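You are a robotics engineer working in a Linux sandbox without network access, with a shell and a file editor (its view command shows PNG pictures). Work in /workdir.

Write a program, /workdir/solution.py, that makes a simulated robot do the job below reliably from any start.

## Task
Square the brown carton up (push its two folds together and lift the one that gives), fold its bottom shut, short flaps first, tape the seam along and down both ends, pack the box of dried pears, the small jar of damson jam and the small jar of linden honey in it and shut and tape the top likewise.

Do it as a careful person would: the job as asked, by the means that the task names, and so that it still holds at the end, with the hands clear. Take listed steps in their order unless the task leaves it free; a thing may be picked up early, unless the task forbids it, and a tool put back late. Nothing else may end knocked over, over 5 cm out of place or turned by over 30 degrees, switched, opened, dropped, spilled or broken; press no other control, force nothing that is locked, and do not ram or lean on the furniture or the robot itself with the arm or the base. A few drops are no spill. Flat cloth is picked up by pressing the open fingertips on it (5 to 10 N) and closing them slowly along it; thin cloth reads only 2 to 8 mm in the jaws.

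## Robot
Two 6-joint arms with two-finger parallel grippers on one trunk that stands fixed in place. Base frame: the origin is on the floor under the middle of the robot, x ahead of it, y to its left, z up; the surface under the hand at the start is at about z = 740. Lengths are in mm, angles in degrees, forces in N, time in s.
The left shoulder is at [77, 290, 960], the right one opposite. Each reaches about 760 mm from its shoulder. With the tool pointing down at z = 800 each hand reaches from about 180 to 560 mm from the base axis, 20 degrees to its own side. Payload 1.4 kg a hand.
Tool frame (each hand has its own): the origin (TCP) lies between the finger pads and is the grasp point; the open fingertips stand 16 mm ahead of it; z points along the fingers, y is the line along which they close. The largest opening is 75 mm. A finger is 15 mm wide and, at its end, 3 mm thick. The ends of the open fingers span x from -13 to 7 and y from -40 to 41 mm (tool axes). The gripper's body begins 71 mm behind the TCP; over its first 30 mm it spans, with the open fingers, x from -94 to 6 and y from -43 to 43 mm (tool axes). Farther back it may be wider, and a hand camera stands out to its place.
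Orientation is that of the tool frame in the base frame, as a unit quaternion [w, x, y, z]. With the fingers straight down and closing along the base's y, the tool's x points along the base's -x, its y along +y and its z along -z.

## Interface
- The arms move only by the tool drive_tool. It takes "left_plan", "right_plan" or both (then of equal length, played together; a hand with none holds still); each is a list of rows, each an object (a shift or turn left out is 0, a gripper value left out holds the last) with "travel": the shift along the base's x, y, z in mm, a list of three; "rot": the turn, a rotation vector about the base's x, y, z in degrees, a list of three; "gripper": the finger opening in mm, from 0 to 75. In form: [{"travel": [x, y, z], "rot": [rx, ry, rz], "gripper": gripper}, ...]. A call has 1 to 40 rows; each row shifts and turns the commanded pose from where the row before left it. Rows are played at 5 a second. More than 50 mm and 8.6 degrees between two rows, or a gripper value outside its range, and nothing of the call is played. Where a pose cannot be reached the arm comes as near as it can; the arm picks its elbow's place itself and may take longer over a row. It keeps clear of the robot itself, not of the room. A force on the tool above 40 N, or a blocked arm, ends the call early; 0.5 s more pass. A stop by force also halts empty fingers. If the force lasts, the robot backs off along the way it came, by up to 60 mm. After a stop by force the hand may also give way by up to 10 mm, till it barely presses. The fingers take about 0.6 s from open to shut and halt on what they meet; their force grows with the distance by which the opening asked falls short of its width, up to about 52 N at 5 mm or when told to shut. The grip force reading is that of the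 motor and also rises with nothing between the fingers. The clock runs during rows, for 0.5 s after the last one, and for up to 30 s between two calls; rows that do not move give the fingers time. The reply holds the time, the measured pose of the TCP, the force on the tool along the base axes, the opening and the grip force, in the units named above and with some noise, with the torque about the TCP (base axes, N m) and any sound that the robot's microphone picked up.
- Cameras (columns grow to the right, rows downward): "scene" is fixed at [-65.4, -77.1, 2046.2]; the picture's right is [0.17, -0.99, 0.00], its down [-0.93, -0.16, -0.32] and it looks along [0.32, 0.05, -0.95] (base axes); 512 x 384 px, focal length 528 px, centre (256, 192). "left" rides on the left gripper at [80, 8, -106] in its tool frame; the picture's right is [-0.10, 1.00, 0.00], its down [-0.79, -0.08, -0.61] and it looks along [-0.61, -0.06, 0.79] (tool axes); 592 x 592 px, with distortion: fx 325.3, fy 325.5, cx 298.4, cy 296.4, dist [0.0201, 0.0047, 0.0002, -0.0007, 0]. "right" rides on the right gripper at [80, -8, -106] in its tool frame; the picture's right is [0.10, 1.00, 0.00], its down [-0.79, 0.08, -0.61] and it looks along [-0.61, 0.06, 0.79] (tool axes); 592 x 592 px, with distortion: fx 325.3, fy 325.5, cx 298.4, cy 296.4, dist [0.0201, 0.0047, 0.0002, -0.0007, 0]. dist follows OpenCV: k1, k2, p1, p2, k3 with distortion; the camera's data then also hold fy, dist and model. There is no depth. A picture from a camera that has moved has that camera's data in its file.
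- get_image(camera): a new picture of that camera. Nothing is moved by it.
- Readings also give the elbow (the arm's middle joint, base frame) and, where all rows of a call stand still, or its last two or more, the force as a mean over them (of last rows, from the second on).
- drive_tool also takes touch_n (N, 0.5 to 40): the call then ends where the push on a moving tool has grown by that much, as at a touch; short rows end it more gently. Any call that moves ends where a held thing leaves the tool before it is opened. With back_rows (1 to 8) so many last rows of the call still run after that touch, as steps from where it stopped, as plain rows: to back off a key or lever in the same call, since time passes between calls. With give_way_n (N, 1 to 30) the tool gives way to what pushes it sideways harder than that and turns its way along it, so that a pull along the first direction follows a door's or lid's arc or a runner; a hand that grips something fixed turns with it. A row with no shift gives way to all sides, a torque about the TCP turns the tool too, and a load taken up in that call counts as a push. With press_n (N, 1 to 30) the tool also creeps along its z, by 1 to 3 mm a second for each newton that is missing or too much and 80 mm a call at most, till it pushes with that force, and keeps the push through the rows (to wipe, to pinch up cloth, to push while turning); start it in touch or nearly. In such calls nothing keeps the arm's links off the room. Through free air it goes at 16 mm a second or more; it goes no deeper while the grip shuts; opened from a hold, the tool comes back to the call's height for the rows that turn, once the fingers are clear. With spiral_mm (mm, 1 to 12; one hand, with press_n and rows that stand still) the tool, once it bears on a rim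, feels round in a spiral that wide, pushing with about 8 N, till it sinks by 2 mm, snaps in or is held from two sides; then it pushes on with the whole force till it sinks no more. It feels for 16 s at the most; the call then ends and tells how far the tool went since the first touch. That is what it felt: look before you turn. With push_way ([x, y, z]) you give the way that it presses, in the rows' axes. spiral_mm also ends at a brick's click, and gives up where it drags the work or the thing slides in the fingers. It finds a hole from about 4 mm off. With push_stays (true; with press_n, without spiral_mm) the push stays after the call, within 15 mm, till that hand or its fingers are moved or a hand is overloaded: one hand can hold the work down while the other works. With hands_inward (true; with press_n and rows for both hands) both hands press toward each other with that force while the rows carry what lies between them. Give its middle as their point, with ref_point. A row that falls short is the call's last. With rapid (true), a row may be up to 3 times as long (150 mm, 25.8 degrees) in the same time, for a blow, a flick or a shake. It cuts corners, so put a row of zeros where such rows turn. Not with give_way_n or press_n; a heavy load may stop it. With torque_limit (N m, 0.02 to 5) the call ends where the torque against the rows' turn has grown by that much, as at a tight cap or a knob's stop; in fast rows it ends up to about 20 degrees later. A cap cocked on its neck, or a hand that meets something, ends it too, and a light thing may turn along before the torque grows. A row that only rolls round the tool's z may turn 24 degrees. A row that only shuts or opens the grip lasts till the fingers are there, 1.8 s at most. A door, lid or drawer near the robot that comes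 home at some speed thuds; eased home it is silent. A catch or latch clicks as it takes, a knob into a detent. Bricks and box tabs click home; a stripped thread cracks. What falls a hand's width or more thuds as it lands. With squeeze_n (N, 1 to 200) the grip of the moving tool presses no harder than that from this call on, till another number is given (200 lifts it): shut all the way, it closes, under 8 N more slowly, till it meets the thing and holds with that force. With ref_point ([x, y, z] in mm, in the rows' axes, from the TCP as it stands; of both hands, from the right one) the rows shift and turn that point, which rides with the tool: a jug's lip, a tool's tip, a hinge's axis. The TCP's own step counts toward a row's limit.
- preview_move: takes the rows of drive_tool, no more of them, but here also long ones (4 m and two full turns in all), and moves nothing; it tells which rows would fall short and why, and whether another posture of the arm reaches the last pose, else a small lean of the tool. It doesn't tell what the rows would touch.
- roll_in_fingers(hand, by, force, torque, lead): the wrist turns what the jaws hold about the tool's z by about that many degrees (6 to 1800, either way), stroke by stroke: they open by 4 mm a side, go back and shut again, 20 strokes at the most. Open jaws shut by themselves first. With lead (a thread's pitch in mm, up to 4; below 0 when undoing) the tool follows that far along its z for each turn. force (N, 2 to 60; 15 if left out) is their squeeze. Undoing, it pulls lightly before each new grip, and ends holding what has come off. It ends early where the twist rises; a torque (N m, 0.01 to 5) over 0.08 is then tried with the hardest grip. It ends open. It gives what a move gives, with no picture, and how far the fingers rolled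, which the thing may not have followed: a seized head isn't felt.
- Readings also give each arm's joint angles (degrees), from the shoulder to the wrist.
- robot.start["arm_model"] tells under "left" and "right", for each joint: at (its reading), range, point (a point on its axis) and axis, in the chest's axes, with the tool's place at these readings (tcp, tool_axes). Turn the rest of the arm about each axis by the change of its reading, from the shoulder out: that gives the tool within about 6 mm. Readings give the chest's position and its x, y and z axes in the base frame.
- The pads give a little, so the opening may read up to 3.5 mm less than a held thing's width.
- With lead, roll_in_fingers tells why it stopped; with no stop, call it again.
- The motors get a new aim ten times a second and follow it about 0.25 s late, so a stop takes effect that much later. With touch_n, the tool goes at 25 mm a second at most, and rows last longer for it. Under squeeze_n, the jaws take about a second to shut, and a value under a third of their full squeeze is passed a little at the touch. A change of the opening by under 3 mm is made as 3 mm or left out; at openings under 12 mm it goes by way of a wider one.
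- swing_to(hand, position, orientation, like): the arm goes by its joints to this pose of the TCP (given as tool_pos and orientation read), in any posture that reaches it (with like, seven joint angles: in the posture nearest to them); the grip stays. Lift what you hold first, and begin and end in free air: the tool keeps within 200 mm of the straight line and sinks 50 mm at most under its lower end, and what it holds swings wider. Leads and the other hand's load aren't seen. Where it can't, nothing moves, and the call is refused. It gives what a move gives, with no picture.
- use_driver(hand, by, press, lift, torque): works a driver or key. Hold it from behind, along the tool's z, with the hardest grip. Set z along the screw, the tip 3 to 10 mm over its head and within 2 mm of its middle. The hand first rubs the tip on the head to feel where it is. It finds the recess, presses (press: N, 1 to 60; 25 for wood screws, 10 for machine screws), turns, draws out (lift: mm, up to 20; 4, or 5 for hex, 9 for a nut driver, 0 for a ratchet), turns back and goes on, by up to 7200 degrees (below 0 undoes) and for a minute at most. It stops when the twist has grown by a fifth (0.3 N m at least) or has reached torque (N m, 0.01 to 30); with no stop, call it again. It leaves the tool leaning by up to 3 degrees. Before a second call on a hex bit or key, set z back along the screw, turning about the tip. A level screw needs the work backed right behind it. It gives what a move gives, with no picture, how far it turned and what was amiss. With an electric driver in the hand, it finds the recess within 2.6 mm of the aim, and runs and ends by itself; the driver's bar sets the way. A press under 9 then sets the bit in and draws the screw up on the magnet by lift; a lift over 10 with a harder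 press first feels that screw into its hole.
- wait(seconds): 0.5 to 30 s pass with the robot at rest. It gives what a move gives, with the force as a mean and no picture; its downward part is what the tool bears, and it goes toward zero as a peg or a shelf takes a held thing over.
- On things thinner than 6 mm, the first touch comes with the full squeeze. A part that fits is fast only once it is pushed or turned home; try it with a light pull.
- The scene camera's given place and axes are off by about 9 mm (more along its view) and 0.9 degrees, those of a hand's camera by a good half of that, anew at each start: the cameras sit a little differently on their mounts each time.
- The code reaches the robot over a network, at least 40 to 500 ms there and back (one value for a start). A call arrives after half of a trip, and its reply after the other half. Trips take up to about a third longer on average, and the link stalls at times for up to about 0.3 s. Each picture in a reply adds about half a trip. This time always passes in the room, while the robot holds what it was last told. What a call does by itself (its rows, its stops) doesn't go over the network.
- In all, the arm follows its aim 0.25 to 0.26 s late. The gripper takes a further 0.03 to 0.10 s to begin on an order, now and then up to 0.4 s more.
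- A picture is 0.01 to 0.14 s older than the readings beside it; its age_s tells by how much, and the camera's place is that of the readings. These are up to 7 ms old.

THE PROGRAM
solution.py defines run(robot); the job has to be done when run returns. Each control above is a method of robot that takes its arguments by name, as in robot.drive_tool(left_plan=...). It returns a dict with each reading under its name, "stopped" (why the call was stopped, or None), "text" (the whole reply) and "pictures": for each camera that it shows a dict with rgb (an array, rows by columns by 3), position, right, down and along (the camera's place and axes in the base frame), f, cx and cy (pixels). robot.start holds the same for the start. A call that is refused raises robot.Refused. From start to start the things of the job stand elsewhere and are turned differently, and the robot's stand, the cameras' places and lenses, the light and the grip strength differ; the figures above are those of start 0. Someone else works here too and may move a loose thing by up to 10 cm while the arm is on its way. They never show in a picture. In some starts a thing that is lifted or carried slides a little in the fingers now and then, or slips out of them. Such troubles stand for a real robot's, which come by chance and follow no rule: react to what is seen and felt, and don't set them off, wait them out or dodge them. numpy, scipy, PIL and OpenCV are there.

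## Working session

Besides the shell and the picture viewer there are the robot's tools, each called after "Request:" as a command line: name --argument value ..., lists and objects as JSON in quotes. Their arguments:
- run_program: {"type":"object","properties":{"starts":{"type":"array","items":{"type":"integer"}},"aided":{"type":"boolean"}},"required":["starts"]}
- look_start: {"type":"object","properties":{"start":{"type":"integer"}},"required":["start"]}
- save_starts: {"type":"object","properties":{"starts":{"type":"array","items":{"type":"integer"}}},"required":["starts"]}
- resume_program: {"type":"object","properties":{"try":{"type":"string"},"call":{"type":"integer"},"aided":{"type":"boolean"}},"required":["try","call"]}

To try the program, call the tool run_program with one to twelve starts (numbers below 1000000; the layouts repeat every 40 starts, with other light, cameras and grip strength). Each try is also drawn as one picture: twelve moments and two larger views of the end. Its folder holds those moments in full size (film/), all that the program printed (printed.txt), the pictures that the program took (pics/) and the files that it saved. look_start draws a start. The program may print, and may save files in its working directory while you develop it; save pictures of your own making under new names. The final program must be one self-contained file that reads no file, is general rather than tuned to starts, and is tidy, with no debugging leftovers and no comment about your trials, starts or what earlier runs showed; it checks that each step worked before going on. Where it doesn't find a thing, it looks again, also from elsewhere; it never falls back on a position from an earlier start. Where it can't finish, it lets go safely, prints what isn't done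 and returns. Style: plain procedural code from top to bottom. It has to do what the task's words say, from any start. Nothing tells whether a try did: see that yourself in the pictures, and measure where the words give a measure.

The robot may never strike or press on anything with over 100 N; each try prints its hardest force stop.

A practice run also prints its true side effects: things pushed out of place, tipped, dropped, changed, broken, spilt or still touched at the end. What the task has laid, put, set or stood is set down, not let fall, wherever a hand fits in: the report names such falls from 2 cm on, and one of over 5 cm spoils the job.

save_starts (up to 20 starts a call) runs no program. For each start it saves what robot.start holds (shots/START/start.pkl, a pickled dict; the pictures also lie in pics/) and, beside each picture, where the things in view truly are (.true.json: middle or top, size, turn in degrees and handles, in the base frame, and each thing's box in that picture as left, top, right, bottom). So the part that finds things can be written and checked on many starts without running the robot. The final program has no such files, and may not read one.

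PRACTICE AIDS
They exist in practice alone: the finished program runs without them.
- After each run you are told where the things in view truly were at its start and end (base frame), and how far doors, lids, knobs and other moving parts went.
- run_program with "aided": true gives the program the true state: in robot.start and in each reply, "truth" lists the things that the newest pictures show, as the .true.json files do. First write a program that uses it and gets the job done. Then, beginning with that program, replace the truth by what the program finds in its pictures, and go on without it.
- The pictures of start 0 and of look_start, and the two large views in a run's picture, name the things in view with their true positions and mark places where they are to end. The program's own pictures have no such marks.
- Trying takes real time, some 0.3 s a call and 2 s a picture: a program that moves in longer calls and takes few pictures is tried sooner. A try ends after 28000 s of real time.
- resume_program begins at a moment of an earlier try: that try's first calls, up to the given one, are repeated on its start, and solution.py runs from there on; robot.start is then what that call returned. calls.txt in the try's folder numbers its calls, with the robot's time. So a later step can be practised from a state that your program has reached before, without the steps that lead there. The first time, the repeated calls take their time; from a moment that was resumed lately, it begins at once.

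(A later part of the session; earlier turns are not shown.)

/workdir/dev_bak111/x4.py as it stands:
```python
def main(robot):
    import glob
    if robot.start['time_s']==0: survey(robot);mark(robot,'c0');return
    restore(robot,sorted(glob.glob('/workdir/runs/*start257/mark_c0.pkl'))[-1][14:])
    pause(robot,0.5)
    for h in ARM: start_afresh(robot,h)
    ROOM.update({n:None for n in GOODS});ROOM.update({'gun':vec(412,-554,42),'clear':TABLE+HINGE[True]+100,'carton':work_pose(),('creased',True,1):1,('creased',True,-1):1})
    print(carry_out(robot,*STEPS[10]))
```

```bash
cd /workdir; ls; ls runs | tail -30; wc -l dev/*.py solution.py; cat dev/x4.py
```

```text
__pycache__
dev
dev_bak075
dev_bak079
dev_bak080
dev_bak089
dev_bak098
dev_bak100
dev_bak101
dev_bak105
dev_bak111
dev_bak117
dev_bak130
fin.sh
fm.sh
js.sh
lg.py
mk.sh
o.sh
oo.sh
pics
runs
shots
sol101.py
sol105.py
sol111.py
sol117.py
sol130.py
solution.py
ss.sh
start0
sv.sh
tmp
tp.sh
zv.sh
117_start285
117_start288
117_start291
117_start296
117_start309
118_start284
118_start296
119_start284
120_start284
121_start284
122_start284
123_start284
124_start296
125_start296
126_start296
127_start284
128_start284
129_start284
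130_start324
130_start325
130_start326
130_start327
130_start328
130_start329
130_start330
130_start332
130_start333
130_start334
130_start336
130_start337
   343 dev/a.py
   115 dev/b.py
   391 dev/c.py
   542 dev/d.py
   106 dev/dbg.py
    33 dev/dry.py
   277 dev/e.py
   262 dev/f.py
    91 dev/g.py
    40 dev/geo.py
    71 dev/h.py
    64 dev/kin.py
   143 dev/move.py
    28 dev/x.py
    25 dev/x0.py
     5 dev/x1.py
    13 dev/x2.py
    11 dev/x3.py
    14 dev/x4.py
     7 dev/x5.py
     5 dev/x6.py
    16 dev/x_sq.py
  2063 solution.py
  4665 total
def main(robot):
    import glob
    if robot.start['time_s']==0: survey(robot);mark(robot,'c0');print(ROOM);return
    late=robot.start['time_s']>1300
    restore(robot,sorted(glob.glob('/workdir/runs/*start%d/mark_c0.pkl'%(284 if late else 296)))[-1][14:])
    for h in ARM: start_afresh(robot,h)
    if late:
        ROOM.update({n:None for n in GOODS});ROOM.update({'gun':gun_stand(),'carton':work_pose(),('creased',True,1):1,('creased',True,-1):1})
        ROOM['clear']=TABLE+205
        ROOM['begun',True]=1;ROOM['right first',True]=False;ROOM.update({('carried',n):1 for n in GOODS});print(carry_out(robot,'fold',fold,True))
    else:
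        ROOM.update(zip(GOODS,(vec(416,263,-42),vec(519,285,0),vec(580,233,0))));ROOM.update({'gun':gun_stand(),'carton':vec(ROOM["work"] - 14, -78, -95),'tumbling':1})
        ROOM['clear']=TABLE+241
        print(carry_out(robot,'over',turn_over))
```

```bash
cd /workdir; cat dev/d.py
```

```text
# ---------------------------------------------------------------- looking round

SURVEY = [((300, 150, 985), (-15, 85, 0)), ((430, 190, 930), (0, 75, 25)), ((400, 150, 890), (-20, 40, 0)),
          ((450, 230, 960), (-45, 45, -90)), ((330, 200, 920), (-50, 55, -40)), ((440, 400, 970), (-55, 60, -20)),
          ((400, 300, 900), (-30, 35, 55)), ((330, 370, 990), (0, 83, 0))]
HEAVE = 4 * UP                                       # a light push, in N


def around(best, low, high, step=8):
    """Values between two limits, those nearest to the best one first."""
    return sorted(np.r_[np.arange(best, low - 1, -step), np.arange(best + step, high + 1, step)], key=lambda v: abs(v - best))


def outward(hand, point):
    """The level way from a hand's shoulder to a point."""
    return vec(point[0] - 60, point[1] - 300 * SIDE[hand], 0)


def first_fit(hand, options, need=6):
    """The first of some lists of waypoints that the hand reaches with room to spare, else the best of them."""
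    best = None
    for option in options:
        spare = margin(hand, *option)
        if spare > need:
            return option
        if best is None or spare > best[0]:
            best = (spare, option)
    if best is None or best[0] < -3:
        raise Trouble("the %s hand finds no way to its work" % hand)
    return best[1]


def raised(hand, w, height, grip=None):
    """The waypoint with the fingertips at a height at least, and leaned as far as the arm needs for that."""
    tip, wrist = w["p"] + w["R"] @ TIP, links(hand, joints(hand, w))[0][4]
    return first_fit(hand, ([at(vec(*tip[:2], max(height, tip[2])), turn(np.cross(UP, outward(hand, point)), -lean) @ w["R"], grip)]
                            for point in (tip, wrist) for lean in around(0, -25, 70, 5)))[0]


def over_to(hand, w, height):
    """Waypoints that go up to a height, across, and down to w."""
    up = raised(hand, ARM[hand]["goal"], height)
    return [up] + swing(hand, raised(hand, w, height, w["grip"]), up) + [w]


def crowded(one, other):
    """Whether two hands at these waypoints are close together."""
    return cdist(*(HAND @ w["R"].T + w["p"] for w in (one, other))).min() < 50


def travel(robot, height=TABLE + 220, exact=True, **goals):
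    """Bring one or both hands to their goals by way of a height; where they would meet, the left one makes way."""
    paths = {hand: over_to(hand, w, height) for hand, w in goals.items()}
    if len(paths) == 2 and any(crowded(*[path[:i][-1] for path in paths.values()]) for i in range(1, 16)):
        for hand, w in (("left", resting("left")), ("right", goals["right"]), ("left", goals["left"])):
            travel(robot, height, exact, **{hand: w})
        return
    for hand in goals:
        ARM[hand]["bias"] = np.zeros(6)
        if ARM[hand]["adrift"]:
            anchor(robot, hand)
    go(robot, **paths, speed=220, spin=42, exact=exact)


def resting(hand):
    return at(vec(300, 340 * SIDE[hand], TABLE + 240), tool(5 * SIDE[hand], 70))


def rest(robot, *hands):
    travel(robot, exact=False, **{hand: resting(hand) for hand in hands})


def viewing(hand, target, distance, slope, aside=0):
    """A waypoint from which the hand's camera looks down at a target; where the hand must roll, its fingers go outward."""
    heading, sight = bearing(outward(hand, target)) + aside, turn(Y, 24)
    return first_fit(hand, ([at(target, tool(heading, dip, -roll * SIDE[hand]) @ sight, 75, spot=vec(80, 0, -106) + far * sight[2])]
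                            for dip in around(slope, 10, 85, 6) for roll in range(0, 106, 15)
                            for far in (distance, distance + 50, distance - 50)))[0]


def look(robot, target, distance, slope, hands=None, aside=0, height=TABLE + 220):
    """Pictures of a target from the given hands, or else from those on its side while the other one rests."""
    goals = {} if hands else {hand: resting(hand) for hand in ARM}
    hands = hands or [hand for hand, s in SIDE.items() if target[1] * s > -170]
    for hand in hands:
        goals[hand] = viewing(hand, target + 40 * (len(hands) - 1) * SIDE[hand] * Y, distance, slope, aside)
    if len(hands) == 2 and crowded(*goals.values()):
        hands, goals["left"] = ["right"], resting("left")
    travel(robot, height, False, **goals)
    pause(robot, 0.7)
    return [take(robot, hand) for hand in hands]


def look_round(robot, swerve=0):
    """Pictures of the whole table from many postures of both arms."""
    views = []
    rest(robot, *ARM)
    for point, (heading, dip, roll) in SURVEY:
        go(robot, **{hand: swing(hand, at(vec(1, s, 1) * point, tool(heading * s + swerve, dip, roll * s), 0))
                     for hand, s in SIDE.items()}, speed=240, spin=42)
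        pause(robot, 0.7)
        views += [take(robot, hand) for hand in ARM]
    return views


def footprint(name, pose):
    """Discs (x, y, radius) that cover a thing on the table."""
    discs = {"gun": [(-130, -18, 28), (-80, -18, 28), (-30, -20, 35), (38, 8, 56), (120, -35, 45)],
             BOX: [(-30, 0, 30), (0, 0, 27), (30, 0, 30)]}.get(name, [(0, 0, 27)])
    return np.array([(*spot_of(pose, (x, y, 0))[:2], radius) for x, y, radius in discs])


def room_round(discs, *but):
    """The least gap between some discs and the loose things that are known to be on the table."""
    others = np.vstack([footprint(name, ROOM[name]) for name in (*GOODS, "gun") if name not in but and ROOM.get(name) is not None]
                       + [(0, 0, 0)])
    return (np.linalg.norm(discs[:, None, :2] - others[:, :2], axis=2) - discs[:, None, 2] - others[:, 2]).min(initial=np.inf)


def hand_room(hand, w, but=None):
    """The least gap between the low parts of a hand at a waypoint and the loose things, of which the gun is the lowest."""
    pivots, axes, _ = links(hand, joints(hand, w))
    points = np.vstack(placed(gripper_solids(w["grip"] or 0) + [BOOM, MOTOR, (MOTOR[::2] + MOTOR[1::2]) / 2], w["p"], w["R"])
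                       + placed([WRIST], pivots[4], frame(SIDE[hand] * axes[4], axes[3])))
    discs, height = points * vec(1, 1, 0) + 4 * UP, points[:, 2] - TABLE
    return min(room_round(discs[height < 66], but), room_round(discs[height < 80], but, "gun"))


def touch_table(robot, views):
    """Put both hands' fingertips lightly on bare spots of the table; gives the joint angles there."""
    bare = cv2.erode(np.uint8(plan_view(views, "table", TABLE) > 0), np.ones((13, 13), np.uint8)) > 0
    goals, touches = {}, {}
    for hand, s in SIDE.items():
        spots = sorted(table_grid(TABLE)[::4, ::4][bare[::4, ::4]], key=lambda p: length(p - vec(400, 200 * s, TABLE)))
        options = ([at(p, tool(bearing(outward(hand, p)), 90), 0)] for p in spots if p[1] * s > 60 and inside_table(p, 25))
        goals[hand] = first_fit(hand, (option for option in options if hand_room(hand, option[0]) > 20))[0]
    travel(robot, TABLE + 130, **{hand: moved(w, 20 * UP, 0) for hand, w in goals.items()})
    for depth in (0, 5, 10, 15, 20):
        if len(touches) < 2:
            go(robot, **{hand: moved(w, -depth * UP, push=-HEAVE) for hand, w in goals.items() if hand not in touches}, speed=30)
            pause(robot, 0.5)
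            touches.update({hand: arm["q"] - arm["zero"] for hand, arm in ARM.items() if where(hand)[2] > TABLE - depth - 1})
    go(robot, **{hand: moved(w, 20 * UP) for hand, w in goals.items()})
    rest(robot, *ARM)
    return list(touches.items())


def find_all(views, points):
    find_edges(views, points)
    ROOM["gun"], ROOM["flat"] = find_gun(views), find_flat(views)
    if ROOM["gun"] is None or ROOM["flat"] is None:
        return False
    ROOM.update({name: find_good(views, name) for name in GOODS})
    return all(ROOM[name] is not None for name in GOODS)


def recalibrate(robot, views, pairs, touches=()):
    points = calibrate(views, pairs, touches)
    if points is None:
        set_errors(np.zeros(30))
    pause(robot, 0.5)
    for hand, arm in ARM.items():
        arm["goal"] = at(where(hand), arm["R"])
    for view in views:
        view["place"], view["axes"] = camera_pose(view)
    return points is not None and find_all(views, points)


def survey(robot):
    """Learn the arms' errors, and find the table, the carton, the things to be packed and the tape gun."""
    views = []
    for swerve in (0, -15, 15):
        views = views[-16:] + look_round(robot, swerve)
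        balance(views)
        pairs = matches(views)
        if recalibrate(robot, views, pairs) and recalibrate(robot, views, pairs, touch_table(robot, views)):
            ROOM["home"] = ROOM["gun"]
            ROOM["work"] = min(max(415, ROOM["near"] + 85), ROOM["back"] - 142)
            return
    raise Trouble("the carton, the tape gun or a thing to be packed was not found")


# ---------------------------------------------------------------- picking and putting

def seek_gun(robot):
    """Look for the gun where it was laid; if it is not there, or was not laid down, see from several sides how it lies."""
    seen = None if ROOM["astray"].get("gun") else find_gun(look(robot, spot_of(ROOM["gun"]), 380, 55, ("right",)))
    for targets in (((440, -230), (590, -330), (600, -520), (480, -680), (380, -470)),
                    ((350, -650), (620, -660), (700, -430), (600, -150), (400, -330))):
        if seen is None:
            ROOM["astray"]["gun"] = True
            seen = find_fallen_gun([look(robot, vec(x, y, TABLE), 440, 52, ("right",), height=TABLE + 260)[0] for x, y in targets])
    if seen is None:
        raise Trouble("the tape gun was not found again")
    ROOM["gun"], ROOM["astray"]["gun"] = seen, False


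def seek(robot, name):
    """Look for a thing that is not where it was, first round that place and then all over the table."""
    if name == "gun":
        seek_gun(robot)
        return
    seen = find_good(look(robot, spot_of(ROOM[name]), 380, 55, ("left",)), name)
    for target in (vec(400, 200, TABLE), vec(550, 50, TABLE), vec(330, -50, TABLE), vec(550, -400, TABLE)):
        if seen is None:
            seen = find_good(look(robot, target, 420, 43), name)
    if seen is None:
        raise Trouble("the %s was not found again" % name)
    ROOM[name] = seen


def backed(w, distance, grip=None):
    return moved(w, -distance * w["R"] @ UP, grip)


def grasp_at(pose, point, R, pad, opening=75):
    """A grasp that puts the tool's point `pad` on a point of a thing; the waypoint's spot is the thing's foot."""
    return at(spot_of(pose), R, opening, spot=pad + R.T @ (spot_of(pose) - spot_of(pose, point)))


def carried(grasp, pose, goal, lift=0, grip=None):
    """The waypoint that puts a thing, taken at a pose with this grasp, at another pose."""
    return at(spot_of(goal, lift * UP), turn(UP, goal[2] - pose[2]) @ grasp["R"], grip, spot=grasp["spot"])


def choose_grasp(hand, name, grasps, spare=0):
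    """The first grasp that the hand can reach clear of other things, or None."""
    for w in grasps:
        way_in = w, backed(w, 60, w["grip"])
        if margin(hand, *way_in, moved(w, 25 * UP)) > 5 + spare and min(hand_room(hand, step, name) for step in way_in) > 3 + spare:
            return w
    return None


def pick(robot, name, grasps, toppled=False):
    """Take hold of a thing after a last look at it; gives the grasp, or None if none is within reach."""
    hand, width, weight, squeeze = ("right", 21, 3.8, 200) if name == "gun" else ("left", 44, 1.3, 25 if GOODS[name][1] is LID else 12)
    for _ in range(7):
        planned = choose_grasp(hand, name, grasps(ROOM[name]))
        if planned is None:
            return None
        travel(robot, ROOM["clear"], **{hand: backed(planned, 60, 75)})
        views, close = [take(robot, hand)], near(ROOM[name], 130)
        if toppled:
            seen = fit_toppled(views + ROOM["views"], name, ROOM[name])[0]
        else:
            seen = find_gun(views, close) if name == "gun" else find_good(views, name, close)
        if seen is None:
            seek(robot, name)
            continue
        ROOM[name] = seen
        w = min(grasps(seen), key=lambda w: length(turn_between(w["R"], planned["R"])) + length(w["p"] - planned["p"]), default=None)
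        if w is None or length(w["p"] - planned["p"]) > 12 or length(turn_between(w["R"], planned["R"])) > 8:
            continue
        go(robot, **{hand: backed(w, 30, w["grip"])}, speed=80, exact=True)
        go(robot, **{hand: w}, speed=50, exact=True)
        if abs(grip(robot, hand, 0, squeeze) - width) < 5:
            ARM[hand].update(load=(weight, w["spot"]), taken=w)
            ROOM["held"], ROOM["astray"][name] = (w["spot"], w["R"].T @ turn(UP, seen[2])), True
            dbg_pick(name)
            return w
        grip(robot, hand, 75)
        go(robot, **{hand: backed(w, 60)}, speed=80)
    raise Trouble("the %s could not be taken hold of" % name)


def let_go(robot, hand, opening):
    w = moved(ARM[hand]["goal"], max(0, off_goal(hand)[2] - 4) * UP)
    ARM[hand]["load"] = (0, TIP)
    go(robot, **{hand: w})
    grip(robot, hand, opening)
    go(robot, **{hand: backed(w, 50)}, speed=70)


def loose_grasps(name, pose):
    """Ways to take one of the goods with the left hand, the steepest first."""
    ahead = bearing(outward("left", pose))
    if GOODS[name][1] is LID:
        return [grasp_at(pose, 66 * UP, tool(ahead + aside, dip), vec(-1, 0, 5))
                for dip in around(90, 26, 122) for aside in (0, 30, -30, 60, -60)]
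    return [grasp_at(pose, 47 * UP, tool(pose[2] + end, dip), vec(0, 0, 0)) for dip in around(90, 50, 122) for end in (0, 180)]


def packing_grasps(name, pose):
    """Grasps from straight above that leave the hand's body room between the open flaps."""
    if GOODS[name][1] is LID:
        return [grasp_at(pose, 66 * UP, tool(bearing(outward("left", pose)) + aside, 90), vec(-1, 0, 7)) for aside in around(0, -90, 90, 15)]
    return [grasp_at(pose, vec(-30 * end, 0, 44), tool(pose[2] + 90 - 90 * end, 90), TIP, 66) for end in (1, -1)]


def parked(name, pose, ready, spare=0):
    """Whether a thing is out of the way of the work and, if it is to be ready, can be taken for packing."""
    discs, line = footprint(name, pose), np.interp(ROOM["left"], (330, 390), (198, 232))
    return ((discs[:, 1] - discs[:, 2]).min() > line + spare and room_round(discs, name) > 8 + spare
            and (not ready or choose_grasp("left", name, packing_grasps(name, pose), spare / 2) is not None))


def hinders_box(name, pose):
    """Whether a jar would stand close to the box while that cannot be taken where it is."""
    box = ROOM[BOX]
    return name != BOX and box is not None and length((pose - box)[:2]) < 175 and choose_grasp("left", BOX, loose_grasps(BOX, box)) is None


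def ways_to_park(name, grasp):
    """Waypoints that take a held thing to free places at the left; a narrow table's near end is kept for the box."""
    pose, first = ROOM[name], max(290, ROOM["near"] + 33)
    kept = 140 * (ROOM["left"] < 335 and name != BOX and ROOM[BOX] is not None)
    spots = sorted(block(np.arange(first + kept, 630, 8), np.arange(min(400, ROOM["left"] - 33), 230, -7), (0,)), key=lambda p: p[0] - p[1] / 5)
    wishes = (np.interp(ROOM["left"] - first, (-30, 100), (18, 45)), True), (18, True), (18, False)
    for (gap, ready), (x, y, _), aside in itertools.product(wishes, spots, around(0, -60, 60, 20)):
        goal = vec(x, y, pose[2] + bearing(outward("left", (x, y))) - bearing(outward("left", pose)) + aside)
        discs, down = footprint(name, goal), carried(grasp, pose, goal)
        if (inside_table(discs, 32).all() and room_round(discs, name) > gap
                and margin("left", down) > 4 and margin("left", backed(down, 50)) > -2
                and min(hand_room("left", backed(down, far, 65), name) for far in (0, 50)) > 8 and parked(name, goal, ready, 10)
                and not (gap > 18 and hinders_box(name, goal))):
            course = np.linspace(pose, goal, 15)
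            low = min(min(room_round(footprint(name, p), name), hand_room("left", carried(grasp, pose, p, 15, 46), name)) for p in course) > 20
            yield [raised("left", carried(grasp, pose, p, 25 if low else 95), 0) for p in course[::7]] + [moved(down, 12 * UP)]


def slide_box(robot):
    """Slide the box to where it can be taken, with a fingertip on its top and mostly along its length so that it does not tip."""
    seek(robot, BOX)
    pose, ahead = ROOM[BOX], outward("left", ROOM[BOX])
    wanted = -unit(ahead) if pose[0] > 330 else unit(2 * X + Y)
    along, across = (np.sign(way @ wanted) * way for way in turn(UP, pose[2]).T[:2])
    postures = [(90, 0), (98, 0), *itertools.product(range(70, 20, -7), (-90, 90))]

    def options():
        for end, far, aside in itertools.product((along, -along), (100, 60), (40, 20)):
            pull = far * (end * np.cos(np.radians(aside)) + across * np.sin(np.radians(aside)))
            top = spot_of(pose, 60 * UP) + 12 * end - 17 * across
            if pull @ wanted > 20 and min(room_round(footprint(BOX, pose + t * pull), BOX) for t in (0.3, 0.6, 1)) > 12:
                paths = ([at(top + shift, tool(bearing(ahead), *posture), 0) for shift in (15 * UP, 0 * UP, pull)] for posture in postures)
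                yield from (path for path in paths if min(hand_room("left", w, BOX) for w in path) > 8)

    above, on, end = first_fit("left", options())
    travel(robot, ROOM["clear"], left=above)
    go(robot, left=[moved(on, push=-HEAVE), moved(end, push=-HEAVE), end, moved(end, 40 * UP)], speed=45)
    ROOM[BOX] = pose + end["p"] - on["p"]
    seek(robot, BOX)


def is_toppled(robot, name):
    """Look for one of the goods that was not set down; gives whether it is a jar that lies on its side."""
    for target in [] if name == BOX else [ROOM[name], vec(400, 200, 0), vec(500, -50, 0)]:
        ROOM["views"] = [look(robot, spot_of(target), 370, slope, ("left",), aside)[0] for slope, aside in ((55, -45), (82, 0), (55, 45))]
        seen = find_toppled(ROOM["views"], name, near(target, 220))
        if seen is not None:
            ROOM[name] = seen
            return True
        if find_good(ROOM["views"], name, near(target, 220)) is not None:
            break
    seek(robot, name)
    return False


def lay_handier(robot, name, grasp):
    """Lay the jar that is held on its side at a free place within easy reach, its lid turned toward the left shoulder."""
    def cost(spot):
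        room = room_round(np.linspace(pose * (X + Y), spot, 4)[1:], name)
        return length((spot - pose)[:2]) + 3 * abs(length(outward("left", spot)) - 360) - 6 * min(room, 110)

    pose = ROOM[name]
    spot = min(block(np.arange(max(ROOM["near"] + 70, 350), 500, 15), np.arange(-40, ROOM["left"] - 70, 15), (0,)), key=cost)
    angle = wrap(bearing(outward("left", spot)) + 180 - pose[2])
    courses = [np.linspace(pose, spot + (pose[2] + part * angle) * UP, 5) for part in (1, 0.8, 0.6, 0.4, -0.6, 0)]
    path = first_fit("left", ([carried(grasp, pose, p, 25) for p in course] for course in courses), 4)
    go(robot, left=path, speed=80, exact=True)
    go(robot, left=moved(path[-1], -27 * UP), speed=30)
    let_go(robot, "left", 66)
    ROOM[name] = spot
    if not is_toppled(robot, name):
        raise Trouble("the %s does not lie where it was laid" % name)


def raise_jar(robot, name):
    """Take a lying jar by its lid, lift it and turn it upright; gives the grasp as for a standing jar, or None."""
    def grasps(pose):
        postures = (180, 45), (180, 53), (0, 120), (180, 70), (180, 90), (180, 110), (0, 100), (0, 80), (0, 60), (0, 45)
        return [grasp_at(pose, 27 * UP, turn(UP, pose[2]) @ turn(X, lean) @ tool(*posture), pad, 66)
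                for lean in (0, 20, -20) for posture in postures]

    pad = vec(-1, 0, 7)
    for _ in range(4):
        lying = pick(robot, name, grasps, True)
        if lying is None:
            break
        pose = ROOM[name]
        for aside in around(0, -150, 150, 15):
            path = [at(spot_of(pose, 91 * UP), turn(UP, aside * t) @ turn(turn(UP, pose[2]) @ Y, -90 * t) @ lying["R"], spot=pad)
                    for t in np.linspace(0, 1, 5)]
            if path[-1]["R"][2, 2] < -0.45 and margin("left", *path) > 12 and min(hand_room("left", w, name) for w in path) > 15:
                go(robot, left=path, speed=80)
                ARM["left"]["taken"] = grasp_at(pose, 66 * UP, path[-1]["R"], pad)
                return ARM["left"]["taken"]
        lay_handier(robot, name, lying)
    return None


def park(robot, name, ready=False):
    """Move one of the goods to the left, out of the way."""
    put_down, toppled = False, ROOM["astray"].get(name) and is_toppled(robot, name)
    for _ in range(8):
        if toppled and not put_down:
            grasp = raise_jar(robot, name)
        elif parked(name, ROOM[name], ready or not put_down) and (put_down or not hinders_box(name, ROOM[name])):
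            ROOM["astray"][name] = False
            return
        else:
            grasp = pick(robot, name, lambda pose: loose_grasps(name, pose))
        if grasp is None:
            if GOODS[name][1] is LID:
                break
            slide_box(robot)
            continue
        path = first_fit("left", ways_to_park(name, grasp), 4)
        go(robot, left=path, speed=100, exact=True)
        go(robot, left=moved(path[-1], -14 * UP), speed=30)
        let_go(robot, "left", 68)
        put_down = True
        foot = path[-1]["p"] + path[-1]["R"] @ grasp["spot"]
        ROOM[name] = vec(*foot[:2], ROOM[name][2] + turn_between(grasp["R"], path[-1]["R"])[2])
        seen = find_good([take(robot, "left")], name, near(foot, 60))
        if seen is None:
            seek(robot, name)
        else:
            ROOM[name] = seen
    raise Trouble("the %s could not be moved out of the way" % name)


def make_room(robot):
    for name in sorted(GOODS, key=lambda name: length(outward("left", ROOM[name]))):
        park(robot, name)


# ---------------------------------------------------------------- squaring the carton up

def look_flat(robot):
    for aside in (0, 25, -25):
        seen = find_flat(look(robot, spot_of(ROOM["flat"]), 380, 43, aside=aside, height=TABLE + 130))
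        if seen is not None:
            ROOM["flat"] = seen
            return seen
    raise Trouble("the flat carton was not found again")


def dragging(path, force):
    """The path with a push along it, to overcome friction."""
    return path[:1] + [dict(b, push=b["push"] + force * (b["p"] - a["p"]) / (length(b["p"] - a["p"]) + 0.5)) for a, b in zip(path, path[1:])]


def follow_paths(robot, paths, height):
    travel(robot, height, **{hand: path[0] for hand, path in paths.items()})
    go(robot, **{hand: path[1:] for hand, path in paths.items()}, speed=55, spin=15)


def steer(robot, course, left_tip, hands=tuple(ARM), press=4):
    """Lead the carton through a course of poses with the left fingertip on its top and the right one across from it."""
    def options(s):
        for dip, inward, follow in itertools.product(around(74, 58, 98), (35, 55, 15), (1, 0.5)):
            path = dragging([at(spot_of(p, vec(s, s, 1) * left_tip), tool(follow * (p[2] - course[:, 2].mean()) - s * inward, dip), 0, -press * UP)
                             for p in course], 0.6 * press)
            yield [moved(path[0], 20 * UP, 0)] + path + [moved(path[-1]), moved(path[-1], 20 * UP)]

    follow_paths(robot, {hand: first_fit(hand, options(SIDE[hand])) for hand in hands}, TABLE + max(130, left_tip[2] + 40))


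def lay_out(robot):
    """Slide the flat carton until it lies between the arms; gives its lowest wall's pose."""
    goal = vec(min(max(412, ROOM["near"] + 65), ROOM["back"] - 132), -105, -90)
    for attempt in range(7):
        pose = look_flat(robot)
        error = vec(*(goal - pose)[:2], wrap(goal[2] - pose[2]))
        if length(error[:2]) < 15 + 3 * attempt and abs(error[2]) < 4 + attempt:
            return vec(*spot_of(pose, -70 * X)[:2], pose[2])
        if length(outward("left", pose)) > 660:
            rest(robot, "left")
            steer(robot, np.linspace(pose, (*goal[:2], pose[2]), 7), 9 * UP, ("right",))
            continue
        step = np.clip(error[2], -50, 50)
        course = np.linspace(pose, (*goal[:2], pose[2] + step), 7)
        for p in course[1:]:
            p[0] -= max(0, np.vstack(on_table(FLAT, p))[:, 0].max() - ROOM["back"] + 10)
        steer(robot, course, (115 * turn(UP, -pose[2] - step / 2) @ Y).clip((-115, -95, 9), (115, 95, 9)))
    raise Trouble("the flat carton could not be slid into place")


def fold_hands(pose, angle, force, holder="left", away=0, up=0, back=0):
    """One fingertip at the tube's fold on the table, the other at the fold across from it, lifted by an angle."""
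    a = turn(UP, pose[2]) @ X * SIDE[holder]
    far = turn(UP, pose[2]) @ Y
    low = spot_of(pose) - 103 * a + 2 * UP
    high = spot_of(pose) + 100 * a + 2 * UP + 142 * (a * np.cos(np.radians(angle)) + UP * np.sin(np.radians(angle)))
    slope, lean = np.interp(angle, (60, 110), (1, 0.65)), np.interp(angle, (20, 100), (0, 0.2))
    return {holder: at(low - back * a + up * UP, frame(a - slope * UP, -far), 0, force * a - 3.5 * UP * (up == 0)),
            "right" if holder == "left" else "left":
                at(high + away * a + up * UP, frame(0.18 * a - UP + lean * far, -far), 0, force * unit(low - high))}


def both(robot, *steps, **how):
    return go(robot, **{hand: [step[hand] for step in steps] for hand in ARM}, **how)


def square_up(robot):
    """Push the flat carton's folds together and lift one, on past square, so that it springs back to square."""
    for _ in range(8):
        pose, corner = look_lying(robot) if "carton" in ROOM else (None, 2)
        if 76 < corner < 100:
            return pose
        if corner < 20:
            pose = ROOM["carton"] = lay_out(robot)
        holder, start = ("left", corner) if corner < 90 else ("right", 180 - corner)
        pose = vec(*spot_of(pose, -10 * SIDE[holder] * X)[:2], pose[2])
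        travel(robot, TABLE + (130 if corner < 10 else 200), **fold_hands(pose, start - 2, 0, holder, 28, 12))
        both(robot, fold_hands(pose, start - 2, 0, holder, 22), fold_hands(pose, start - 2, 0, holder, -3), speed=30)
        if corner < 20:
            both(robot, *[fold_hands(pose, angle, force) for angle, force in
                          ((0, 6), (6, 6), (7, 24), (7, 24), (7, 24), (12, 19), (20, 12), (30, 7), (42, 4))], speed=30)
        if length(where("left") - where("right")) > 332:
            both(robot, fold_hands(pose, 3, 4), fold_hands(pose, 0, 0), fold_hands(pose, 0, 0, away=20, up=5, back=20), speed=40)
        else:
            angles = np.linspace(max(start, 50), 134, 8)
            both(robot, *[fold_hands(pose, angle, 2, holder) for angle in angles], speed=45)
            pause(robot, 5)
            both(robot, *[fold_hands(pose, angle, 0, holder) for angle in np.linspace(134, 78, 5)],
                 fold_hands(pose, 78, 0, holder, 35, 10, 35), speed=45)
    raise Trouble("the carton could not be squared up")


def look_lying(robot):
    """The pose of the lying tube and the angle between its walls."""
    guess = ROOM["carton"]
    for aside in (0, 20, -20):
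        seen = find_lying(look(robot, spot_of(guess, 50 * UP), 400, 42, aside=aside), guess, (85, 10))
        if seen:
            ROOM["carton"] = seen[0]
            return seen
    raise Trouble("the carton was not found again")
```

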